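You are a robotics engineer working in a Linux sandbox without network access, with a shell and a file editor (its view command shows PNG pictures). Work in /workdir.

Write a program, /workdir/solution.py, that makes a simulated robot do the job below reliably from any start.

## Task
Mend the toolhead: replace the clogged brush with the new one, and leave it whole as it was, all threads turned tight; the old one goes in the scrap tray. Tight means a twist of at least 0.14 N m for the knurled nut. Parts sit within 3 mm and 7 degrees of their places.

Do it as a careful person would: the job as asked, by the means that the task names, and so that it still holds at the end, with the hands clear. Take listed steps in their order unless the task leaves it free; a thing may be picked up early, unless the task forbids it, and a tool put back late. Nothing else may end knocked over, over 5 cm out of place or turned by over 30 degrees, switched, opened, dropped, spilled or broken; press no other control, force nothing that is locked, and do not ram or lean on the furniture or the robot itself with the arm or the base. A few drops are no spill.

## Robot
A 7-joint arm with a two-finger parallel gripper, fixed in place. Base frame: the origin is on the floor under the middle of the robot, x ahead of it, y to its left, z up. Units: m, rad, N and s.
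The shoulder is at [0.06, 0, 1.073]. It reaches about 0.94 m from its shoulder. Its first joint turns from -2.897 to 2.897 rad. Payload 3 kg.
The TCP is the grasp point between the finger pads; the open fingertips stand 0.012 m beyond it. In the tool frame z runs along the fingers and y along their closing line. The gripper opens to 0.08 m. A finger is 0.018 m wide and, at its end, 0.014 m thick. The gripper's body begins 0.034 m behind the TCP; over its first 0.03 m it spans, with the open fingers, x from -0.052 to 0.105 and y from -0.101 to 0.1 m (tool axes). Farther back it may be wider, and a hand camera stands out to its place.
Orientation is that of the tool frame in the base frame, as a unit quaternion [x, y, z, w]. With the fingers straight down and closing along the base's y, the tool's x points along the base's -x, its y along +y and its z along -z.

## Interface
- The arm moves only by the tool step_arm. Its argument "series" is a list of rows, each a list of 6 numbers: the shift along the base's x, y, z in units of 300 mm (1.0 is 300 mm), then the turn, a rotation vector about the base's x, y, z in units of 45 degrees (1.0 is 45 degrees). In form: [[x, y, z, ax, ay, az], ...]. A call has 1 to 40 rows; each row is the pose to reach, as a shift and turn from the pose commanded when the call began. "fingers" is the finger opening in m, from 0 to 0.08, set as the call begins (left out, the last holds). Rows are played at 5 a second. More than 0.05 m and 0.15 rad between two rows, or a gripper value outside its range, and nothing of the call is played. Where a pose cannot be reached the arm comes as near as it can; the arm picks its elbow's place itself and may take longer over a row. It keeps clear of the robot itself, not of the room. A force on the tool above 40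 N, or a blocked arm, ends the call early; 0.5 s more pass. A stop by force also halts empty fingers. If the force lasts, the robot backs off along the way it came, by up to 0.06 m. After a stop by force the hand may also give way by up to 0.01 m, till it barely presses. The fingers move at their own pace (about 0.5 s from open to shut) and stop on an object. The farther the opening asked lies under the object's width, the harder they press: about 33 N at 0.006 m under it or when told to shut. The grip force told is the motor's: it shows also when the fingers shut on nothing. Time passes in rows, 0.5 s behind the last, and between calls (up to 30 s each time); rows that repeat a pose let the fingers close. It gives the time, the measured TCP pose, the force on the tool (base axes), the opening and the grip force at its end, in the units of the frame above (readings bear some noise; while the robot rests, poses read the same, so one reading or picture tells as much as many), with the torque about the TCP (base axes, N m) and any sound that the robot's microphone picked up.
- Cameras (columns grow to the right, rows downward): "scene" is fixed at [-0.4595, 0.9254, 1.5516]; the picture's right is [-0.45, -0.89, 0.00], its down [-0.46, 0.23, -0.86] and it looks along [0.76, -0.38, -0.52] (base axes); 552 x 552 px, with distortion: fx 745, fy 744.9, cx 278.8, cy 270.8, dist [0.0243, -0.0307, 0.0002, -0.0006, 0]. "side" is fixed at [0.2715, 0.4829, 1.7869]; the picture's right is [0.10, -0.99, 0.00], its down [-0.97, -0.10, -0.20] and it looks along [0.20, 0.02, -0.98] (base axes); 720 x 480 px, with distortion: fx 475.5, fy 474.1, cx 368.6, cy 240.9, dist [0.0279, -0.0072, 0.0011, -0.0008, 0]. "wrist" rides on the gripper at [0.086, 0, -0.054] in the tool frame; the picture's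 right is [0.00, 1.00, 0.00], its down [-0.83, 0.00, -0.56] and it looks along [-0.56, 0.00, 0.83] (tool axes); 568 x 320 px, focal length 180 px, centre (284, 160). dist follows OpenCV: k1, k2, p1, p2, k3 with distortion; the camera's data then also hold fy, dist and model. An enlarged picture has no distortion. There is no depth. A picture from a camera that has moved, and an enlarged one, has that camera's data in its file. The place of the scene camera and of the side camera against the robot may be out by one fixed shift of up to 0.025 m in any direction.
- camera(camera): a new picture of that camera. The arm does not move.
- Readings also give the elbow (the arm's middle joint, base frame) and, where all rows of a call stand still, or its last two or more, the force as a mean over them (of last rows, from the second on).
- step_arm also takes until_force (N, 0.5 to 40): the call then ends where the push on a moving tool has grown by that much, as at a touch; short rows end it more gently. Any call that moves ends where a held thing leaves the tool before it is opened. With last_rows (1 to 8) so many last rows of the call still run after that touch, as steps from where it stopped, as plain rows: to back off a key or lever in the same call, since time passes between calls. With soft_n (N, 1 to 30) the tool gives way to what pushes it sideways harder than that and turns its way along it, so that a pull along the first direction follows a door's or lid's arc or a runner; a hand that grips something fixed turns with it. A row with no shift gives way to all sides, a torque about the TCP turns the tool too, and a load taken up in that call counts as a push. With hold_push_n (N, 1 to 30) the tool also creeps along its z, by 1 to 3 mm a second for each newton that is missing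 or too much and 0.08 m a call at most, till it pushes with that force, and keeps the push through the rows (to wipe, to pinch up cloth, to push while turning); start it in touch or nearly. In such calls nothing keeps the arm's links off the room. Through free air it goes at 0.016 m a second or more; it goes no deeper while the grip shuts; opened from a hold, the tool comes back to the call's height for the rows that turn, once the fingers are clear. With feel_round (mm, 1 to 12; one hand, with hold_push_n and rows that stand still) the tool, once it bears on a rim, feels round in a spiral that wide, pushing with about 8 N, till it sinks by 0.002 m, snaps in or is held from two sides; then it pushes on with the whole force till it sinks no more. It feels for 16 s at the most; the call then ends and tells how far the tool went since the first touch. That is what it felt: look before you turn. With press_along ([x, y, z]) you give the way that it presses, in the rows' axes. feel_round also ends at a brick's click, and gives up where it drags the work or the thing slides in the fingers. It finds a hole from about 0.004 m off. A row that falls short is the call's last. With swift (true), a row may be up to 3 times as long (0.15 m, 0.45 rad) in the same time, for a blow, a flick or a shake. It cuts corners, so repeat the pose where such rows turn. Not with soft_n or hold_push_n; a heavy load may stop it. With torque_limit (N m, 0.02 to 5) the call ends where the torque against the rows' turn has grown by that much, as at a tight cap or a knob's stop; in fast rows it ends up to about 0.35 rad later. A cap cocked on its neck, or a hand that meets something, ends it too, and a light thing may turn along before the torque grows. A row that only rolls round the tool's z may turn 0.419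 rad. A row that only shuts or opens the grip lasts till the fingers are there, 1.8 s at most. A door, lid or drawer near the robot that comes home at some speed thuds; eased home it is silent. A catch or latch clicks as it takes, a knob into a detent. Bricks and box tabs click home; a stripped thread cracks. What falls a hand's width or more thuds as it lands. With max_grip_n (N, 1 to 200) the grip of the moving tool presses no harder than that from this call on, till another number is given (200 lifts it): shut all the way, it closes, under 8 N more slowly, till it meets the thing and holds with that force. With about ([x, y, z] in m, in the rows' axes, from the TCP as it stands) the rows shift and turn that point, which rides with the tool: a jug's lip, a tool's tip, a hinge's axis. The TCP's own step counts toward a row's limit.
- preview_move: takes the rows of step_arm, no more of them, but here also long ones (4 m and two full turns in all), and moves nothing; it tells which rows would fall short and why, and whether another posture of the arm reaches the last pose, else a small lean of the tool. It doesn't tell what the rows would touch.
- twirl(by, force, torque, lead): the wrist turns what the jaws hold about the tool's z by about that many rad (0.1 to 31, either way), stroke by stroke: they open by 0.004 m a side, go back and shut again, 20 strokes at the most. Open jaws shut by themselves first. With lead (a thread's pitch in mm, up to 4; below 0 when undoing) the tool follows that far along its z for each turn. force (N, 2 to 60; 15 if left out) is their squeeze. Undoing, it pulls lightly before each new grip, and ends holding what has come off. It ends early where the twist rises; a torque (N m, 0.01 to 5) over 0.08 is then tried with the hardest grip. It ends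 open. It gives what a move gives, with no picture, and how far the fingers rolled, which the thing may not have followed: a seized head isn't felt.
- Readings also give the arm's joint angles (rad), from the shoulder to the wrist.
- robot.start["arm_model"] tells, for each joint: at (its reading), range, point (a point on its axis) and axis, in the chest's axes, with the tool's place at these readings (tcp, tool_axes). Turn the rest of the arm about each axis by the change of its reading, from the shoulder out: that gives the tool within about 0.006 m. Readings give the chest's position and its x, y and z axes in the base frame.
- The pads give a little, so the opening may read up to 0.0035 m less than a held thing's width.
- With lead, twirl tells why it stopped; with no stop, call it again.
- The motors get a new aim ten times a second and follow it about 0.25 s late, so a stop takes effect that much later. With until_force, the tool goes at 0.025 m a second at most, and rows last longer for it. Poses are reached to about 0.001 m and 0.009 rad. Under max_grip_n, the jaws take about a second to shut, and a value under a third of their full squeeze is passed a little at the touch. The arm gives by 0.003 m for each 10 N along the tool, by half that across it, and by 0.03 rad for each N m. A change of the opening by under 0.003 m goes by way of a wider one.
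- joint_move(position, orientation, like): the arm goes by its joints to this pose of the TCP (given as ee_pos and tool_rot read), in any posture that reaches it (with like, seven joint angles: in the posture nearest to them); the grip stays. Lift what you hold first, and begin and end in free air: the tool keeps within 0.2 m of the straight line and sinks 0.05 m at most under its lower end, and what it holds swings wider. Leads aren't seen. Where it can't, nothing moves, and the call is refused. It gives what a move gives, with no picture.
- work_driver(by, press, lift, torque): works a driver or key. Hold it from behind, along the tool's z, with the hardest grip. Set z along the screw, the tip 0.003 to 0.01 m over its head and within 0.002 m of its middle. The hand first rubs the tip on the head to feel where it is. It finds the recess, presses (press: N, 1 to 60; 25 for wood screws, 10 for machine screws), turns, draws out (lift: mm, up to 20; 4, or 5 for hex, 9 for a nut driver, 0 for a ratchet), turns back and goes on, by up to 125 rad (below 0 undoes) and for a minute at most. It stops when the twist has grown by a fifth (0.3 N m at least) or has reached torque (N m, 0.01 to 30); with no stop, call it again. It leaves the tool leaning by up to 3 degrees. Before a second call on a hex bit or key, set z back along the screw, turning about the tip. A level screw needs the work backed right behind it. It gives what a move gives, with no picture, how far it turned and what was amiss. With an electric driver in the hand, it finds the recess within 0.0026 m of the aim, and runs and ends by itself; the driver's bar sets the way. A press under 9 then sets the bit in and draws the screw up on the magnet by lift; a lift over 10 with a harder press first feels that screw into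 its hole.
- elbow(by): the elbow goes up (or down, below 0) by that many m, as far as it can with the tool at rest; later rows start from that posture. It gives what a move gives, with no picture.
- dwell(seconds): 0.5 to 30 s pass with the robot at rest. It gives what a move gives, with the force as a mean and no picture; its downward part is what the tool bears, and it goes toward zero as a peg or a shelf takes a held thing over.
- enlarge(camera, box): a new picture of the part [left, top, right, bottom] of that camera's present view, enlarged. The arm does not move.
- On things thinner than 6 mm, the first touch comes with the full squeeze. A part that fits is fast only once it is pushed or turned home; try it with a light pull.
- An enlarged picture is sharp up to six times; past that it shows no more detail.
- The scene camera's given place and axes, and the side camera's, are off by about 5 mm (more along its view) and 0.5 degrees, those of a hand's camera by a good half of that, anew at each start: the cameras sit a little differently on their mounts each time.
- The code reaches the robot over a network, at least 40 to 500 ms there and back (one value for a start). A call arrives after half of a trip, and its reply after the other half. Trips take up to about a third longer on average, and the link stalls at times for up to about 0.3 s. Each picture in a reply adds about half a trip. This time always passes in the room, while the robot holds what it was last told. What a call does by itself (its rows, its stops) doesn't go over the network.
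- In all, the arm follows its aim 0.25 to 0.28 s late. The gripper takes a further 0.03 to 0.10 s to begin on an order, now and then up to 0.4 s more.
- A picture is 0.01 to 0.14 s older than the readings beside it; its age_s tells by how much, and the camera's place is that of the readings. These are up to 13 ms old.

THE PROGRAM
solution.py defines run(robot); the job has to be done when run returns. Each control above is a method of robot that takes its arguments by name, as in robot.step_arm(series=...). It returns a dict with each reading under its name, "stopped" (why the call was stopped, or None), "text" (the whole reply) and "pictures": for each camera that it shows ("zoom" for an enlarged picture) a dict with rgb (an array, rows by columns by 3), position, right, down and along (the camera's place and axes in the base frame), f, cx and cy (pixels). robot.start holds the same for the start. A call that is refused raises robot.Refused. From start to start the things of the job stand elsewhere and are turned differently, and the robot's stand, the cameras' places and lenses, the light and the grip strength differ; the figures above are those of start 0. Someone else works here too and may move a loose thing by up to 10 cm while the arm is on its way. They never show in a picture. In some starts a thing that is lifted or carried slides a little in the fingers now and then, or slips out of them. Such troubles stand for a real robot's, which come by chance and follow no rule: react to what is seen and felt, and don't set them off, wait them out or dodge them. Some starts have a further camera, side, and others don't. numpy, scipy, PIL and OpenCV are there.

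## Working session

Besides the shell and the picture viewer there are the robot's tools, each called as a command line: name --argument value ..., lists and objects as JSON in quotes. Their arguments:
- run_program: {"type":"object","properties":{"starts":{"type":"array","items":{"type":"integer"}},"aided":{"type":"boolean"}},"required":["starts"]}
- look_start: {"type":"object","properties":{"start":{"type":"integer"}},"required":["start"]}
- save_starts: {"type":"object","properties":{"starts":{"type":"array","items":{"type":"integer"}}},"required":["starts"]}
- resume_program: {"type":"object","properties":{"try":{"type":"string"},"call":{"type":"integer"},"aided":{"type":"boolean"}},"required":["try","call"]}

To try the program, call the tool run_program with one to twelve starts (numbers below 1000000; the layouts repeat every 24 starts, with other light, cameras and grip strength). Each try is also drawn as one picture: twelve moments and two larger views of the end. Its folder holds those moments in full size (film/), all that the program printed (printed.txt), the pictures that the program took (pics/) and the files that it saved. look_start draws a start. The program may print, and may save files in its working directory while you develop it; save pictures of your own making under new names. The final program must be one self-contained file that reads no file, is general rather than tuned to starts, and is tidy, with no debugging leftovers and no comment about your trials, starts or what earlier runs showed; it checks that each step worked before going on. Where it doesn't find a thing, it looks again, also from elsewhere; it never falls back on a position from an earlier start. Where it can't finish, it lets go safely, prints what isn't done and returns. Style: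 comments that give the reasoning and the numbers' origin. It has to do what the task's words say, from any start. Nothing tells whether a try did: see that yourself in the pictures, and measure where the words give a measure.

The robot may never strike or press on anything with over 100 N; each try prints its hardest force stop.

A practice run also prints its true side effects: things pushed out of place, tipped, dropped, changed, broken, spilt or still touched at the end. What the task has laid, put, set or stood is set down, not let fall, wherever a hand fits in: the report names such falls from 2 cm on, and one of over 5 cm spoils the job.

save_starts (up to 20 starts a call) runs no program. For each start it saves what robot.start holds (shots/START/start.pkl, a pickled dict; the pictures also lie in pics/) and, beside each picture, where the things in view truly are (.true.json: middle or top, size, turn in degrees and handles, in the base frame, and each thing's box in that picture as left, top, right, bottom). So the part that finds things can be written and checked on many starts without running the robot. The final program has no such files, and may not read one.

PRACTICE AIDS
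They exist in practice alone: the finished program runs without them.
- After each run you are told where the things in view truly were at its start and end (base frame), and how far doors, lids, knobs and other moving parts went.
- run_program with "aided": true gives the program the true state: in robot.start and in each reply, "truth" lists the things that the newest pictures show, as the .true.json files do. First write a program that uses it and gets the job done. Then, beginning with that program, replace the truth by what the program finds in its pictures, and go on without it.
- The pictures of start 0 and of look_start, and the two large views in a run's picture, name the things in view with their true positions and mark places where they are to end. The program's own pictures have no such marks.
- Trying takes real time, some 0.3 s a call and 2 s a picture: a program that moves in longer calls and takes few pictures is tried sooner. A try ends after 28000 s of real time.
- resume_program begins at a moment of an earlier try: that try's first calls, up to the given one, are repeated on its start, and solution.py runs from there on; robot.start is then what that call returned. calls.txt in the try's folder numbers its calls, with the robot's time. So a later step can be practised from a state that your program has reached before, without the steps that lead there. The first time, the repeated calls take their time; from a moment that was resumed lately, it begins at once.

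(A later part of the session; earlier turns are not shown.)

run_program --starts '[108,109,110,111,112,113,114,115,116,117,118,119]' --aided true

```text
start 108: the program ran to its end; ended at 861 s after 437 calls; force stops 0; side effects: none; picture: runs/036_start108/film.png
truly, at the start (base frame, m): new brush middle [0.415, 0.628, 0.806], turned -60.0 degrees; knurled nut middle [0.474, 0.544, 0.834], turned -45.0 degrees; storage cap middle [0.474, 0.544, 0.849], turned -45.0 degrees; clogged brush middle [0.474, 0.544, 0.832], turned -45.0 degrees; scrap tray top [0.703, 0.399, 0.744], turned -11.0 degrees; toolhead body middle [0.474, 0.544, 0.783], turned -45.0 degrees
truly, at the end (base frame, m): new brush middle [0.475, 0.545, 0.832], turned -63.0 degrees; knurled nut middle [0.474, 0.544, 0.834], turned -4.0 degrees; storage cap middle [0.474, 0.544, 0.849], turned -60.0 degrees; clogged brush middle [0.703, 0.407, 0.752], turned 62.0 degrees; scrap tray top [0.704, 0.4, 0.744], turned -11.0 degrees; scrap tray middle [0.704, 0.4, 0.755], turned -11.0 degrees; toolhead body middle [0.474, 0.544, 0.783], turned -44.0 degrees; brush block middle [0.398, 0.659, 0.766], turned -60.0 degrees
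END | Trouble: a part slipped from the fingers | The toolhead is mended, and the old brush is in the tray.

start 109: the program ran to its end; ended at 1009 s after 518 calls; force stops 0; side effects: none; picture: runs/036_start109/film.png
truly, at the start (base frame, m): new brush middle [0.487, 0.795, 0.806], turned -34.0 degrees; knurled nut middle [0.58, 0.58, 0.834], turned -45.0 degrees; storage cap middle [0.58, 0.58, 0.849], turned -45.0 degrees; clogged brush middle [0.58, 0.58, 0.832], turned -45.0 degrees; scrap tray top [0.682, 0.419, 0.744], turned -79.0 degrees
truly, at the end (base frame, m): new brush middle [0.579, 0.579, 0.832], turned -39.0 degrees; knurled nut middle [0.579, 0.58, 0.834], turned -116.0 degrees; storage cap middle [0.579, 0.58, 0.849], turned -34.0 degrees; clogged brush middle [0.668, 0.414, 0.752], turned -160.0 degrees; scrap tray top [0.679, 0.418, 0.744], turned -80.0 degrees; scrap tray middle [0.679, 0.418, 0.755], turned -80.0 degrees; toolhead body middle [0.579, 0.58, 0.783], turned -45.0 degrees
END | Trouble: a part slipped from the fingers | The toolhead is mended, and the old brush is in the tray.

start 110: the program ran to its end; ended at 509 s after 206 calls; force stops 0; side effects: pen sleeve on the floor; picture: runs/036_start110/film.png
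truly, at the start (base frame, m): new brush middle [0.438, 0.748, 0.806], turned -25.0 degrees; knurled nut middle [0.544, 0.615, 0.834], turned -45.0 degrees; storage cap middle [0.544, 0.615, 0.849], turned -45.0 degrees; clogged brush middle [0.544, 0.615, 0.832], turned -45.0 degrees; scrap tray top [0.641, 0.417, 0.744], turned -32.0 degrees; scrap tray middle [0.641, 0.417, 0.755], turned -32.0 degrees
truly, at the end (base frame, m): new brush middle [0.438, 0.748, 0.806], turned -25.0 degrees; rubber buffer middle [0.471, 0.687, 0.751], turned 32.0 degrees; knurled nut middle [0.404, 0.614, 0.762], turned 175.0 degrees; storage cap middle [0.784, 0.294, 0.794], turned -65.0 degrees; clogged brush middle [0.545, 0.615, 0.832], turned -40.0 degrees; scrap tray top [0.641, 0.417, 0.744], turned -32.0 degrees; scrap tray middle [0.641, 0.417, 0.755], turned -32.0 degrees; toolhead body middle [0.545, 0.615, 0.783], turned -45.0 degrees; leaflet middle [0.713, 0.829, 0.873], turned -30.0 degrees; brush block middle [0.406, 0.763, 0.766], turned -25.0 degrees
END | Trouble: a part slipped from the fingers | Stopping: the sleeve is nowhere to be seen | Not done: the old brush is not in the tray; the new brush is not fitted; the buffer is not

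start 111: the program ran to its end; ended at 1409 s after 661 calls; force stops 0; side effects: none; picture: runs/036_start111/film.png
truly, at the start (base frame, m): new brush middle [0.64, 0.248, 0.806], turned -113.0 degrees; knurled nut middle [0.72, 0.05, 0.834], turned -90.0 degrees; storage cap middle [0.72, 0.05, 0.849], turned -90.0 degrees; clogged brush middle [0.72, 0.05, 0.832], turned -90.0 degrees; scrap tray top [0.687, -0.28, 0.744], turned -112.0 degrees; brush block middle [0.653, 0.28, 0.766], turned -113.0 degrees
truly, at the end (base frame, m): new brush middle [0.72, 0.049, 0.832], turned -115.0 degrees; knurled nut middle [0.72, 0.05, 0.834], turned -43.0 degrees; storage cap middle [0.72, 0.05, 0.849], turned -56.0 degrees; clogged brush middle [0.683, -0.283, 0.752], turned 171.0 degrees; scrap tray top [0.687, -0.279, 0.744], turned -112.0 degrees; scrap tray middle [0.687, -0.279, 0.755], turned -112.0 degrees; toolhead body middle [0.72, 0.05, 0.783], turned -89.0 degrees
END | Trouble: a part slipped from the fingers | Trouble: the hand met something on its way down | Trouble: the hand met something on its way down | Trouble: the hand met something on its way down | Trouble: a part slipped from the fingers | The toolhead is mended, and the old brush is in the tray.

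start 112: the program ran to its end; ended at 1342 s after 659 calls; force stops 0; side effects: new brush on the floor; pen sleeve on the floor; picture: runs/036_start112/film.png
truly, at the start (base frame, m): new brush middle [0.216, 0.773, 0.806], turned -56.0 degrees; knurled nut middle [0.403, 0.615, 0.834], turned -45.0 degrees; storage cap middle [0.403, 0.615, 0.849], turned -45.0 degrees; clogged brush middle [0.403, 0.615, 0.832], turned -45.0 degrees; scrap tray top [0.629, 0.474, 0.744], turned -38.0 degrees; scrap tray middle [0.629, 0.474, 0.755], turned -38.0 degrees; toolhead body middle [0.403, 0.615, 0.783], turned -45.0 degrees
truly, at the end (base frame, m): new brush middle [0.531, 0.306, 0.008], turned -76.0 degrees; rubber buffer middle [0.627, 0.477, 0.754], turned 45.0 degrees; knurled nut middle [0.445, 0.48, 0.762], turned 173.0 degrees; storage cap middle [0.71, 0.3, 0.794], turned -72.0 degrees; clogged brush middle [0.629, 0.475, 0.753], turned 44.0 degrees; scrap tray top [0.628, 0.471, 0.744], turned -39.0 degrees; scrap tray middle [0.628, 0.471, 0.755], turned -39.0 degrees; toolhead body middle [0.403, 0.615, 0.783], turned -44.0 degrees; leaflet middle [0.575, 0.888, 0.873], turned -29.0 degrees
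END | Trouble: the buffer is not where it was put | Trouble: the new brush is not where it should be | Trouble: the new brush is not where it should be | Trouble: a part slipped from the fingers | Trouble: the hand met something on its way down | Trouble: the hand met something on its way down | Trouble: the hand met something on its way down | Trouble: the hand met something on its way down | Trouble: the hand met something on its way down | Trouble: the sleeve is not where it was put | Stopping: the sleeve is nowhere to be seen | Not done: the new brush is not fitted; the buffer is not fitted; the sleeve is not fitted;

start 113: the program ran to its end; ended at 979 s after 485 calls; force stops 0; side effects: none; picture: runs/036_start113/film.png
truly, at the start (base frame, m): new brush middle [0.39, 0.667, 0.806], turned -60.0 degrees; knurled nut middle [0.438, 0.58, 0.834], turned -45.0 degrees; storage cap middle [0.438, 0.58, 0.849], turned -45.0 degrees; clogged brush middle [0.438, 0.58, 0.832], turned -45.0 degrees; scrap tray top [0.685, 0.407, 0.744], turned -80.0 degrees; brush block middle [0.373, 0.698, 0.766], turned -60.0 degrees
truly, at the end (base frame, m): new brush middle [0.438, 0.581, 0.832], turned -62.0 degrees; knurled nut middle [0.438, 0.58, 0.834], turned 180.0 degrees; storage cap middle [0.438, 0.58, 0.849], turned -75.0 degrees; clogged brush middle [0.683, 0.41, 0.752], turned 45.0 degrees; scrap tray top [0.683, 0.406, 0.744], turned -80.0 degrees; scrap tray middle [0.683, 0.406, 0.755], turned -80.0 degrees; toolhead body middle [0.438, 0.58, 0.783], turned -45.0 degrees; leaflet middle [0.695, 0.775, 0.873], turned -36.0 degrees
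END | Trouble: a part slipped from the fingers | The toolhead is mended, and the old brush is in the tray.

start 114: the program ran to its end; ended at 901 s after 479 calls; force stops 0; side effects: none; picture: runs/036_start114/film.png
truly, at the start (base frame, m): new brush middle [0.282, 0.663, 0.806], turned -7.0 degrees; knurled nut middle [0.474, 0.544, 0.834], turned -45.0 degrees; storage cap middle [0.474, 0.544, 0.849], turned -45.0 degrees; clogged brush middle [0.474, 0.544, 0.832], turned -45.0 degrees; scrap tray top [0.736, 0.365, 0.744], turned -63.0 degrees; toolhead body middle [0.474, 0.544, 0.783], turned -45.0 degrees; brush block middle [0.248, 0.667, 0.766], turned -7.0 degrees
truly, at the end (base frame, m): new brush middle [0.474, 0.543, 0.832], turned -2.0 degrees; knurled nut middle [0.473, 0.544, 0.834], turned -35.0 degrees; storage cap middle [0.473, 0.544, 0.849], turned -79.0 degrees; clogged brush middle [0.734, 0.369, 0.752], turned 54.0 degrees; scrap tray top [0.736, 0.365, 0.744], turned -63.0 degrees; scrap tray middle [0.736, 0.365, 0.755], turned -63.0 degrees; toolhead body middle [0.473, 0.544, 0.783], turned -45.0 degrees
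END | Trouble: the fingers missed the nut | Trouble: a part slipped from the fingers | The toolhead is mended, and the old brush is in the tray.

start 115: the program ran to its end; ended at 1021 s after 455 calls; force stops 0; side effects: none; picture: runs/036_start115/film.png
truly, at the start (base frame, m): new brush middle [0.314, 0.57, 0.806], turned -43.0 degrees; knurled nut middle [0.438, 0.509, 0.834], turned -45.0 degrees; storage cap middle [0.438, 0.509, 0.849], turned -45.0 degrees; clogged brush middle [0.438, 0.509, 0.832], turned -45.0 degrees; scrap tray top [0.713, 0.325, 0.744], turned -30.0 degrees
truly, at the end (base frame, m): new brush middle [0.437, 0.509, 0.832], turned -49.0 degrees; knurled nut middle [0.438, 0.509, 0.834], turned -26.0 degrees; storage cap middle [0.438, 0.509, 0.849], turned -46.0 degrees; clogged brush middle [0.711, 0.328, 0.752], turned 60.0 degrees; scrap tray top [0.715, 0.325, 0.744], turned -30.0 degrees; scrap tray middle [0.715, 0.325, 0.755], turned -30.0 degrees; toolhead body middle [0.438, 0.509, 0.783], turned -45.0 degrees
END | Trouble: a part slipped from the fingers | The toolhead is mended, and the old brush is in the tray.

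start 116: the program ran to its end; ended at 996 s after 439 calls; force stops 0; side effects: none; picture: runs/036_start116/film.png
truly, at the start (base frame, m): new brush middle [0.106, 0.726, 0.806], turned -82.0 degrees; knurled nut middle [0.191, 0.615, 0.834], turned -45.0 degrees; storage cap middle [0.191, 0.615, 0.849], turned -45.0 degrees; clogged brush middle [0.191, 0.615, 0.832], turned -45.0 degrees; scrap tray top [0.488, 0.514, 0.744], turned -15.0 degrees; scrap tray middle [0.488, 0.514, 0.755], turned -15.0 degrees; toolhead body middle [0.191, 0.615, 0.783], turned -45.0 degrees
truly, at the end (base frame, m): new brush middle [0.191, 0.614, 0.832], turned -81.0 degrees; knurled nut middle [0.19, 0.615, 0.834], turned -13.0 degrees; storage cap middle [0.19, 0.615, 0.849], turned -74.0 degrees; clogged brush middle [0.489, 0.512, 0.752], turned -117.0 degrees; scrap tray top [0.486, 0.514, 0.744], turned -16.0 degrees; scrap tray middle [0.486, 0.514, 0.755], turned -16.0 degrees; toolhead body middle [0.19, 0.615, 0.783], turned -45.0 degrees
END | Trouble: a part slipped from the fingers | The toolhead is mended, and the old brush is in the tray.

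start 117: the program ran to its end; ended at 902 s after 469 calls; force stops 0; side effects: none; picture: runs/036_start117/film.png
truly, at the start (base frame, m): new brush middle [0.456, 0.651, 0.806], turned -35.0 degrees; knurled nut middle [0.474, 0.544, 0.834], turned -45.0 degrees; storage cap middle [0.474, 0.544, 0.849], turned -45.0 degrees; clogged brush middle [0.474, 0.544, 0.832], turned -45.0 degrees; scrap tray top [0.697, 0.371, 0.744], turned -33.0 degrees
truly, at the end (base frame, m): new brush middle [0.474, 0.544, 0.832], turned -39.0 degrees; knurled nut middle [0.473, 0.544, 0.834], turned 1.0 degrees; storage cap middle [0.473, 0.544, 0.849], turned -58.0 degrees; clogged brush middle [0.696, 0.372, 0.752], turned 41.0 degrees; scrap tray top [0.697, 0.371, 0.744], turned -33.0 degrees; scrap tray middle [0.697, 0.371, 0.755], turned -33.0 degrees; toolhead body middle [0.473, 0.544, 0.783], turned -45.0 degrees; leaflet middle [0.768, 0.68, 0.873], turned -24.0 degrees; brush block middle [0.427, 0.671, 0.766], turned -35.0 degrees
END | Trouble: a part slipped from the fingers | Trouble: a part slipped from the fingers | The toolhead is mended, and the old brush is in the tray.

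start 118: the program ran to its end; ended at 940 s after 427 calls; force stops 0; side effects: none; picture: runs/036_start118/film.png
truly, at the start (base frame, m): new brush middle [0.314, 0.578, 0.806], turned -11.0 degrees; knurled nut middle [0.438, 0.509, 0.834], turned -45.0 degrees; storage cap middle [0.438, 0.509, 0.849], turned -45.0 degrees; clogged brush middle [0.438, 0.509, 0.832], turned -45.0 degrees; scrap tray top [0.66, 0.311, 0.744], turned -34.0 degrees; scrap tray middle [0.66, 0.311, 0.755], turned -34.0 degrees
truly, at the end (base frame, m): new brush middle [0.439, 0.508, 0.832], turned -56.0 degrees; knurled nut middle [0.438, 0.51, 0.834], turned -3.0 degrees; storage cap middle [0.438, 0.51, 0.849], turned -55.0 degrees; clogged brush middle [0.657, 0.313, 0.752], turned 79.0 degrees; scrap tray top [0.661, 0.311, 0.744], turned -34.0 degrees; scrap tray middle [0.661, 0.311, 0.755], turned -34.0 degrees; toolhead body middle [0.438, 0.51, 0.783], turned -45.0 degrees; leaflet middle [0.588, 0.677, 0.873], turned -47.0 degrees
END | Trouble: a part slipped from the fingers | The toolhead is mended, and the old brush is in the tray.

start 119: the program ran to its end; ended at 893 s after 430 calls; force stops 0; side effects: none; picture: runs/036_start119/film.png
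truly, at the start (base frame, m): new brush middle [0.297, 0.706, 0.806], turned -46.0 degrees; knurled nut middle [0.438, 0.651, 0.834], turned -45.0 degrees; storage cap middle [0.438, 0.651, 0.849], turned -45.0 degrees; clogged brush middle [0.438, 0.651, 0.832], turned -45.0 degrees; scrap tray top [0.653, 0.494, 0.744], turned -33.0 degrees
truly, at the end (base frame, m): new brush middle [0.438, 0.652, 0.832], turned -54.0 degrees; knurled nut middle [0.438, 0.651, 0.834], turned -2.0 degrees; storage cap middle [0.438, 0.651, 0.849], turned -39.0 degrees; clogged brush middle [0.649, 0.495, 0.752], turned 67.0 degrees; scrap tray top [0.653, 0.494, 0.744], turned -33.0 degrees; scrap tray middle [0.653, 0.494, 0.755], turned -33.0 degrees; toolhead body middle [0.438, 0.651, 0.783], turned -45.0 degrees
END | Trouble: a part slipped from the fingers | The toolhead is mended, and the old brush is in the tray.
```

```bash
cd /workdir && cat show.sh && bash show.sh 036_start112 | cut -c1-220 | head -150; ls runs | tail -15
```

```text
for r in "$@"; do echo "=== $r"; grep -v '^  File\|^    \S\|^     *[~^]\|^Trace\|^  error\|^truth' runs/$r/log.txt | cut -c1-220; done
=== 036_start112
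key 112 [('brush_in', 1)]
== look_round call 0 t 0 real 0 cpu 1 
== cap_off call 20 t 58 real 257 cpu 45 
  #22 at [0.4039 0.6149 0.8719] yaw 236 (rel 175) tilt 0 slack 0.098
  #23 measure cap ok sup 0.76  d=[-0.   0.4 -0. ] err [ 0.8  0.4 -0.7] tilt 0/0
  #34 shut ['cap'] w 0.0429 [-0.0004  0.      0.0785] [-0.  0. -1.]
   #35 step_arm p=[0.4044, 0.6152, 0.8782] w=0.0429/38.0 F=[-0.7, -0.3, -1.1]  {'heard': 'pop'}
   #37 dwell p=[0.4042, 0.6157, 0.8827] w=0.0429/38.2 F=[-0.11, -0.1, -0.51]  
== park cap call 42 t 99 real 308 cpu 47 
  #45 at [0.7104 0.3002 0.8184] yaw 210 (rel 185) tilt -0 slack 0.085
  #46 held cap sup 0.61 dfoot=[-0.7 -0.1  0.2] swing 0.006 side 0.001 err [ 0.5 -0.1 -0.9] tilt 0/0
  #50 held cap sup 0.60 dfoot=[ 0.2  0.  -0.2] swing 0.001 side 0.002 err [ 0.5  0.4 -0.5] tilt 0/1
   #52 step_arm p=[0.7102, 0.3006, 0.8184] w=0.0428/37.9 F=[-0.6, 0.4, 0.5] stopped in row 1: TOUCH 
   #53 step_arm p=[0.7102, 0.3006, 0.8184] w=0.0428/38.1 F=[-0.8, 0.3, 0.8] stopped in row 1: TOUCH 
  #53 lowered cap off [-0.3  0.5 -0. ]
  #56 measure cap ok sup 0.69  d=[ 0.9  0.1 -0. ] err [0.9 0.1 0.3] tilt 0/0
== nut_off call 56 t 125 real 351 cpu 51 
  #59 at [0.4039 0.6149 0.8629] yaw -24 (rel -85) tilt 0 slack 0.098
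  #60 measure nut ok sup 0.96  d=[-0.3  0.3  0. ] err [ 0.5  0.2 -0.1] tilt 0/0
  #67 shut ['nut'] w 0.0312 [ 0.0002 -0.      0.0514] [ 0.  0. -1.]
   #71 dwell p=[0.4035, 0.6147, 0.8738] w=0.0312/38.1 F=[-0.02, 0.32, -2.08]  
  #77 shut ['nut'] w 0.0312 [-0.0005 -0.      0.0496] [ 0.  0. -1.]
   #81 dwell p=[0.4036, 0.6148, 0.8736] w=0.0314/37.5 F=[-0.31, 0.82, -1.7]  
  #90 shut ['nut'] w 0.0310 [ 0.0005 -0.      0.0484] [-0.  0. -1.]
   #94 dwell p=[0.404, 0.6148, 0.8718] w=0.0310/38.3 F=[-1.18, 1.02, -2.75]  
   #96 step_arm p=[0.4045, 0.6153, 0.8641] w=0.0310/37.6 F=[-1.2, 1.2, 0.3] stopped in row 1: TOUCH 
   #97 step_arm p=[0.4041, 0.6151, 0.864] w=0.0310/38.6 F=[-0.3, -0.6, 0.4] stopped in row 1: TOUCH 
  #104 shut ['nut'] w 0.0315 [-0.0007 -0.      0.0479] [ 0.  0. -1.]
   #108 dwell p=[0.4035, 0.6146, 0.8724] w=0.0315/37.7 F=[-0.4, 0.56, -2.4]  
   #110 step_arm p=[0.4034, 0.6149, 0.8639] w=0.0315/38.1 F=[-0.2, -0.1, 0.1] stopped in row 1: TOUCH 
  #115 shut ['nut'] w 0.0314 [-0.     -0.      0.0469] [ 0.01  0.   -1.  ]
   #119 dwell p=[0.4043, 0.6152, 0.8728] w=0.0314/37.9 F=[0.05, 0.14, -0.5]  
== park nut call 124 t 297 real 723 cpu 53 
  #127 at [0.4448 0.4798 0.7868] yaw 236 (rel 185) tilt 0 slack 0.183
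  #128 held nut sup 0.95 dfoot=[ 0.1 -0.  -1.1] swing 0.023 side -0.001 err [0.4 0.7 0.2] tilt 1/1
  #134 held nut sup 0.96 dfoot=[ 0.1  0.  -0.1] swing 0.000 side -0.001 err [0.8 1.1 0.8] tilt 0/0
   #139 step_arm p=[0.4442, 0.4791, 0.7868] w=0.0314/37.8 F=[-0.1, -0.4, 0.2] stopped in row 1: TOUCH 
   #140 step_arm p=[0.4442, 0.4791, 0.7868] w=0.0314/38.0 F=[-0.8, -0.6, 1.1] stopped in row 1: TOUCH 
  #140 lowered nut off [-0.1  0.4  1.2]
  #143 measure nut ok sup 0.93  d=[ 0.6 -0.   0. ] err [ 0.6 -0.  -0.1] tilt 0/0
== take buffer call 143 t 326 real 770 cpu 58 
  #145 at [0.4039 0.6149 0.8399] yaw 226 (rel 165) tilt 50 slack 0.197
  #146 measure buffer ok sup 0.92 [0.81 0.49] d=[-0.1  0.3 -0. ] err [ 0.7  0.3 -0.2] tilt 0/0
  #159 shut ['buffer', 'sleeve'] w 0.0200 [-0.0096  0.      0.0085] [ 0.76  0.   -0.65]
== rings_on call 163 t 352 real 797 cpu 59 
  #165 at [0.2167 0.7729 0.8147] yaw 224 (rel 145) tilt 50 slack 0.101
  #166 measure new brush ok sup 0.94  d=[0.  0.1 0. ] err [ 0.9  0.2 -0.6] tilt 0/0
  #167 held buffer sup 0.84 dfoot=[-4.5 -0.1  3.4] swing 0.007 side -0.000 err [-233.4  113.4   91.2] tilt 1/0
  #170 held buffer sup 0.87 dfoot=[-0.1  0.  -0. ] swing 0.002 side -0.001 err [-187.   158.2   50.9] tilt 0/0
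   #182 step_arm p=[0.2176, 0.7729, 0.811] w=0.0202/38.3 F=[1.1, 0.0, 0.9] stopped in row 1: TOUCH 
   #183 step_arm p=[0.2172, 0.7731, 0.8109] w=0.0201/38.0 F=[1.2, 0.6, 1.0] stopped in row 1: TOUCH 
  #183 lowered buffer off [ 0.2 -0.1 -9.5]
  #188 measure buffer NO sup 0.63 [0.21 0.41] d=[ 1.1 -0.5  0. ] err [-186.   157.7  -26.2] tilt 0/0
Trouble: the buffer is not where it was put
   #192 elbow [0.1655, 0.2558, 1.2481] [1.086, 0.766, 0.307, 1.307, -0.237, 1.103, -0.75] None
   #192 elbow p=[0.2566, 0.7145, 0.9379] w=0.0600/0.0 F=[-0.1, 0.1, 0.8]  {'out of reach, approached as far as the arm can': 'row 1'}
== find sleeve call 192 t 392 real 845 cpu 64 lost ['buffer', 'sleeve']
  #197 on_posts sleeve [([0.217, 0.773, 0.808], 'err [-0.1  0.2 -0.2] tilt 0/0')]
  #203 locate sleeve ok sup 0.91 [0.73] d=[  0.9  -0.4 -12.8] err [ 1.  -0.4 -1. ] tilt 3/0
== find buffer call 203 t 414 real 869 cpu 68 lost ['buffer']
  #208 on_posts buffer [([0.217, 0.773, 0.808], 'err [-187.1  158.2  -26.2] tilt 0/0'), ([0.218, 0.773, 0.795], 'err [-186.4  158.   -39. ] tilt 3/0')]
  #212 locate buffer NO sup 0.87 [0.12] d=[ 1.3 -0.8 -0.7] err [-185.9  157.5  -26.9] tilt 1/0
  #216 locate buffer ok sup 0.87 [0.31] d=[  1.3  -0.8 -12.1] err [-185.8  157.5  -38.3] tilt 0/0
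== take old brush call 216 t 452 real 904 cpu 75 
  #219 at [0.4039 0.6149 0.8599] yaw 26 (rel -35) tilt -45 slack 0.189
  #220 measure old brush ok sup 0.73  d=[2.2 0.7 0. ] err [ 2.1  0.6 -0.6] tilt 0/0
  #231 shut ['old brush'] w 0.0068 [0.0632 0.     0.0638] [-0.7   0.   -0.71]
== into_tray call 238 t 482 real 934 cpu 76 
  #239 held old brush sup 0.76 dfoot=[ 1.4 -0.2 -0.8] swing -0.011 side 0.001 err [ 2.1  0.6 -1.3] tilt 1/0
  #242 at [0.6109 0.4934 0.7609] yaw 135 (rel 93) tilt 35 slack 0.046
  #243 measure tray ok sup 0.89  d=[-1.2  0.   0. ] err [ 0.7 -0.7 -0.9] tilt 0/0
  #244 held old brush sup 0.80 dfoot=[ 1.1  0.1 -1.3] swing -0.012 side 0.001 err [ 0.7 -1.  -1. ] tilt 81/80
   #253 step_arm p=[0.6095, 0.4941, 0.7594] w=0.0068/37.7 F=[0.1, 0.7, -0.1] stopped in row 1: TOUCH 
  #258 measure old brush ok sup 0.79  d=[-1.7 -1.2 -0. ] err [ 0.9 -1.1  0.3] tilt 96/91
== take new brush call 258 t 520 real 998 cpu 83 
  #261 at [0.2169 0.7732 0.8429] yaw 204 (rel 125) tilt 17 slack 0.045
  #262 measure new brush NO sup 0.67 [0.   0.69] d=[ 0.7 -0.1  0. ] err [ 0.6  0.1 -0.6] tilt 0/0
  #263 measure new brush NO sup 0.64 [0.01 0.79] d=[ 1.6 -0.4 -0. ] err [ 1.5 -0.2 -0.6] tilt 0/0
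Trouble: the new brush is not where it should be
   #265 elbow [0.1301, 0.2761, 1.2341] [1.237, 0.808, 0.3, 1.276, -0.574, 0.991, -1.815] None
   #265 elbow p=[0.1948, 0.7642, 0.9383] w=0.0468/0.0 F=[0.9, 0.2, -0.1]  {'out of reach, approached as far as the arm can': 'row 1'}
== find new brush call 265 t 536 real 1016 cpu 88 lost ['new brush', 'buffer', 'sleeve']
  #270 on_posts new brush [([0.217, 0.773, 0.807], 'err [-0.1  0.1  1.4] tilt 0/0')]
  #274 locate new brush ok sup 0.78  d=[ 0.  -0.1  0.2] err [ 0.3  0.  -0.4] tilt 0/0
== find sleeve call 274 t 558 real 1044 cpu 94 lost ['buffer', 'sleeve']
  #280 on_posts sleeve [([0.217, 0.773, 0.808], 'err [ 0.3  0.  -0. ] tilt 0/0')]
  #285 locate sleeve ok sup 0.90 [0.72] d=[ 0.  -0.2  0.2] err [ 1.  -0.4 -0.8] tilt 2/0
== find buffer call 285 t 587 real 1072 cpu 100 lost ['buffer']
  #290 on_posts buffer [([0.217, 0.773, 0.808], 'err [-409.7  296.    54. ] tilt 0/90'), ([0.218, 0.773, 0.795], 'err [-409.4  295.6   41.3] tilt 2/90')]
  #295 locate buffer NO sup 0.89 [0.12] d=[-0.2  0.3 11.4] err [-408.8  295.6   53.1] tilt 3/90
  #299 locate buffer ok sup 0.86 [0.31] d=[-0.3 -0.2  0.3] err [-409.   295.3   42. ] tilt 1/90
== take new brush call 299 t 626 real 1115 cpu 107 
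  #302 at [0.2175 0.773  0.8431] yaw 244 (rel 165) tilt 17 slack 0.067
  #303 measure new brush NO sup 0.73 [0.02 0.74] d=[-0.1  0.4  0. ] err [ 0.2  0.4 -0.4] tilt 0/0
  #304 measure new brush NO sup 0.65 [0.03 0.79] d=[-0.   0.4  0. ] err [ 0.3  0.5 -0.4] tilt 0/0
Trouble: the new brush is not where it should be
   #306 elbow [0.1502, 0.2521, 1.2649] [1.119, 0.709, 0.339, 1.503, -0.456, 0.714, -2.59] None
   #306 elbow p=[0.2051, 0.7504, 0.9375] w=0.0619/0.1 F=[0.8, 0.6, -0.2]  {'out of reach, approached as far as the arm can': 'row 1'}
== find new brush call 306 t 642 real 1132 cpu 110 lost ['new brush', 'buffer', 'sleeve']
  #312 on_posts new brush [([0.217, 0.773, 0.807], 'err [-0.1  0.1  1.4] tilt 0/0')]
  #317 locate new brush ok sup 0.79  d=[-0.1 -0.1 -0.3] err [ 0.2 -0.1 -0.7] tilt 0/0
== find sleeve call 317 t 669 real 1162 cpu 116 lost ['buffer', 'sleeve']
  #322 on_posts sleeve [([0.217, 0.773, 0.808], 'err [ 0.2 -0.1 -0.3] tilt 0/0')]
  #328 locate sleeve ok sup 0.89 [0.72] d=[ 0.1 -0.1  0.2] err [ 1.2 -0.6 -0.5] tilt 3/0
== find buffer call 328 t 698 real 1194 cpu 122 lost ['buffer']
  #333 on_posts buffer [([0.217, 0.773, 0.808], 'err [-409.8  295.9   53.7] tilt 0/90'), ([0.218, 0.773, 0.795], 'err [-409.2  295.7   41.5] tilt 3/90')]
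  #337 locate buffer NO sup 0.90 [0.14] d=[-0.1  0.4 11.1] err [-409.   295.6   53.1] tilt 2/90
  #341 locate buffer ok sup 0.89 [0.31] d=[-0.   0.1 -0.1] err [-409.   295.4   41.9] tilt 1/90
== take new brush call 341 t 734 real 1229 cpu 127 
     best cost 2.4 [ 0.2174  0.7729  0.8428 -0.2875  0.3   ]
  #346 at [0.2174 0.7729 0.8428] yaw 194 (rel 115) tilt 32 slack 0.049
  #347 measure new brush ok sup 0.82 [1.   0.65] d=[-0.  -0.7 -0. ] err [ 0.2 -0.7 -0.7] tilt 0/0
  #359 shut ['new brush', 'buffer', 'sleeve'] w 0.0065 [-0.0526 -0.      0.0844] [ 0.53  0.   -0.85]
== brush_in call 367 t 775 real 1274 cpu 130 
   #368 INJECTED DROP at [0.2701, 0.7097, 1.0214]
Trouble: a part slipped from the fingers
   #371 dwell p=[0.2702, 0.7098, 1.0216] w=0.0000/27.4 F=[-0.24, 0.09, -0.06]  
   #373 elbow [0.1081, 0.2246, 1.3061] [1.36, 0.531, 0.014, 1.538, -0.648, 0.92, -1.655] None
   #373 elbow p=[0.2702, 0.7098, 1.0216] w=0.0308/0.0 F=[-0.2, 0.1, 0.9]  {'out of reach, approached as far as the arm can': 'row 1'}
== find new brush call 373 t 784 real 1283 cpu 131 lost ['new brush', 'buffer', 'sleeve']
  #378 on_posts new brush []
  #378 on_floor new brush r=0.200 [([0.34, 0.6, 0.749], 'err [1.  0.2 0.3] tilt 96/91')]
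  #383 on_floor new brush r=0.012 [([0.338, 0.6, 0.749], 'err [-1.   0.2  0.3] tilt 96/91')]
  #383 locate new brush ok sup 0.73  d=[  36.5  -58.3 -172.6] err [ 0.5  0.  -2.7] tilt 93/91
== find sleeve call 383 t 812 real 1322 cpu 150 lost ['buffer', 'sleeve']
  #389 on_posts sleeve [([0.342, 0.596, 0.746], 'err [ 0.8 -1.6 -3.9] tilt 93/90')]
  #393 locate sleeve ok sup 0.81 [0.59] d=[  68.1 -106.9 -243.6] err [-0.  -0.1 -1.7] tilt 92/90
== find buffer call 393 t 847 real 1350 cpu 154 lost ['buffer']
  #399 on_posts buffer [([0.342, 0.596, 0.746], 'err [-285.2  119.4   -7.9] tilt 93/90'), ([0.335, 0.608, 0.749], 'err [-292.3  131.1   -5.3] tilt 92/90')]
  #404 locate buffer NO sup 0.81 [0.08] d=[  67.9 -107.1 -230.8] err [-286.1  120.9   -4.6] tilt 90/90
  #410 locate buffer NO sup 0.56 [0.] d=[  65.3 -103.3 -238.5] err [-288.7  124.7  -12.6] tilt 92/90
  #410 on_floor buffer r=0.200 []
  #417 on_posts buffer [([0.342, 0.596, 0.746], 'err [-285.2  119.4   -7.9] tilt 93/90'), ([0.335, 0.608, 0.749], 'err [-292.3  131.1   -5.3] tilt 92/90')]
  #422 locate buffer NO sup 0.86 [0.1] d=[  68.1 -106.9 -231.4] err [-285.9  121.    -5.5] tilt 92/90
  #426 locate buffer NO sup 0.59 [0.] d=[  66.2 -104.1 -236.9] err [-287.9  123.8  -11. ] tilt 92/90
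  #426 on_floor buffer r=0.420 [([0.57, 0.445, 0.75], 'err [-57.1 -32.1  -3.6] tilt 90/90'), ([0.62, 0.4, 0.75], 'err [ -7.1 -77.1  -3.6] tilt 90/90'), ([0.665, 0.365, 0.75], 'err [  37.9 -112.1   -3.6] tilt 90/90')]
  #430 on_floor buffer r=0.012 [([0.578, 0.447, 0.754], 'err [-49.1 -30.1   0.4] tilt 90/90')]
  #430 locate buffer ok sup 0.64 [0.49] d=[ 312.1 -271.3 -228.5] err [-41.  -34.1  -2.1] tilt 88/90
== take sleeve call 430 t 950 real 1443 cpu 177 
     best cost 29.7 [ 0.341   0.5979  0.7534 -0.1141  0.    ]
     best cost 29.7 [ 0.341   0.5979  0.7553 -0.1141  0.25  ]
     best cost 29.7 [ 0.341   0.5979  0.7553 -0.1141 -0.25  ]
     best cost 29.7 [ 0.341   0.5979  0.7563 -0.1141  0.5   ]
     best cost 29.7 [ 0.341   0.5979  0.7563 -0.1141  0.8   ]
     best cost 29.8 [0.341  0.5979 0.7534 0.3859 0.    ]
     best cost 29.8 [0.341  0.5979 0.7553 0.3859 0.25  ]
     best cost 29.8 [ 0.341   0.5979  0.7553  0.3859 -0.25  ]
     best cost 29.9 [0.341  0.5979 0.7563 3.5275 0.5   ]
     best cost 29.9 [0.341  0.5979 0.7563 3.5275 0.8   ]
035_start47
035_start61
035_start85
036_start108
036_start109
036_start110
036_start111
036_start112
036_start113
036_start114
036_start115
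036_start116
036_start117
036_start118
036_start119
```

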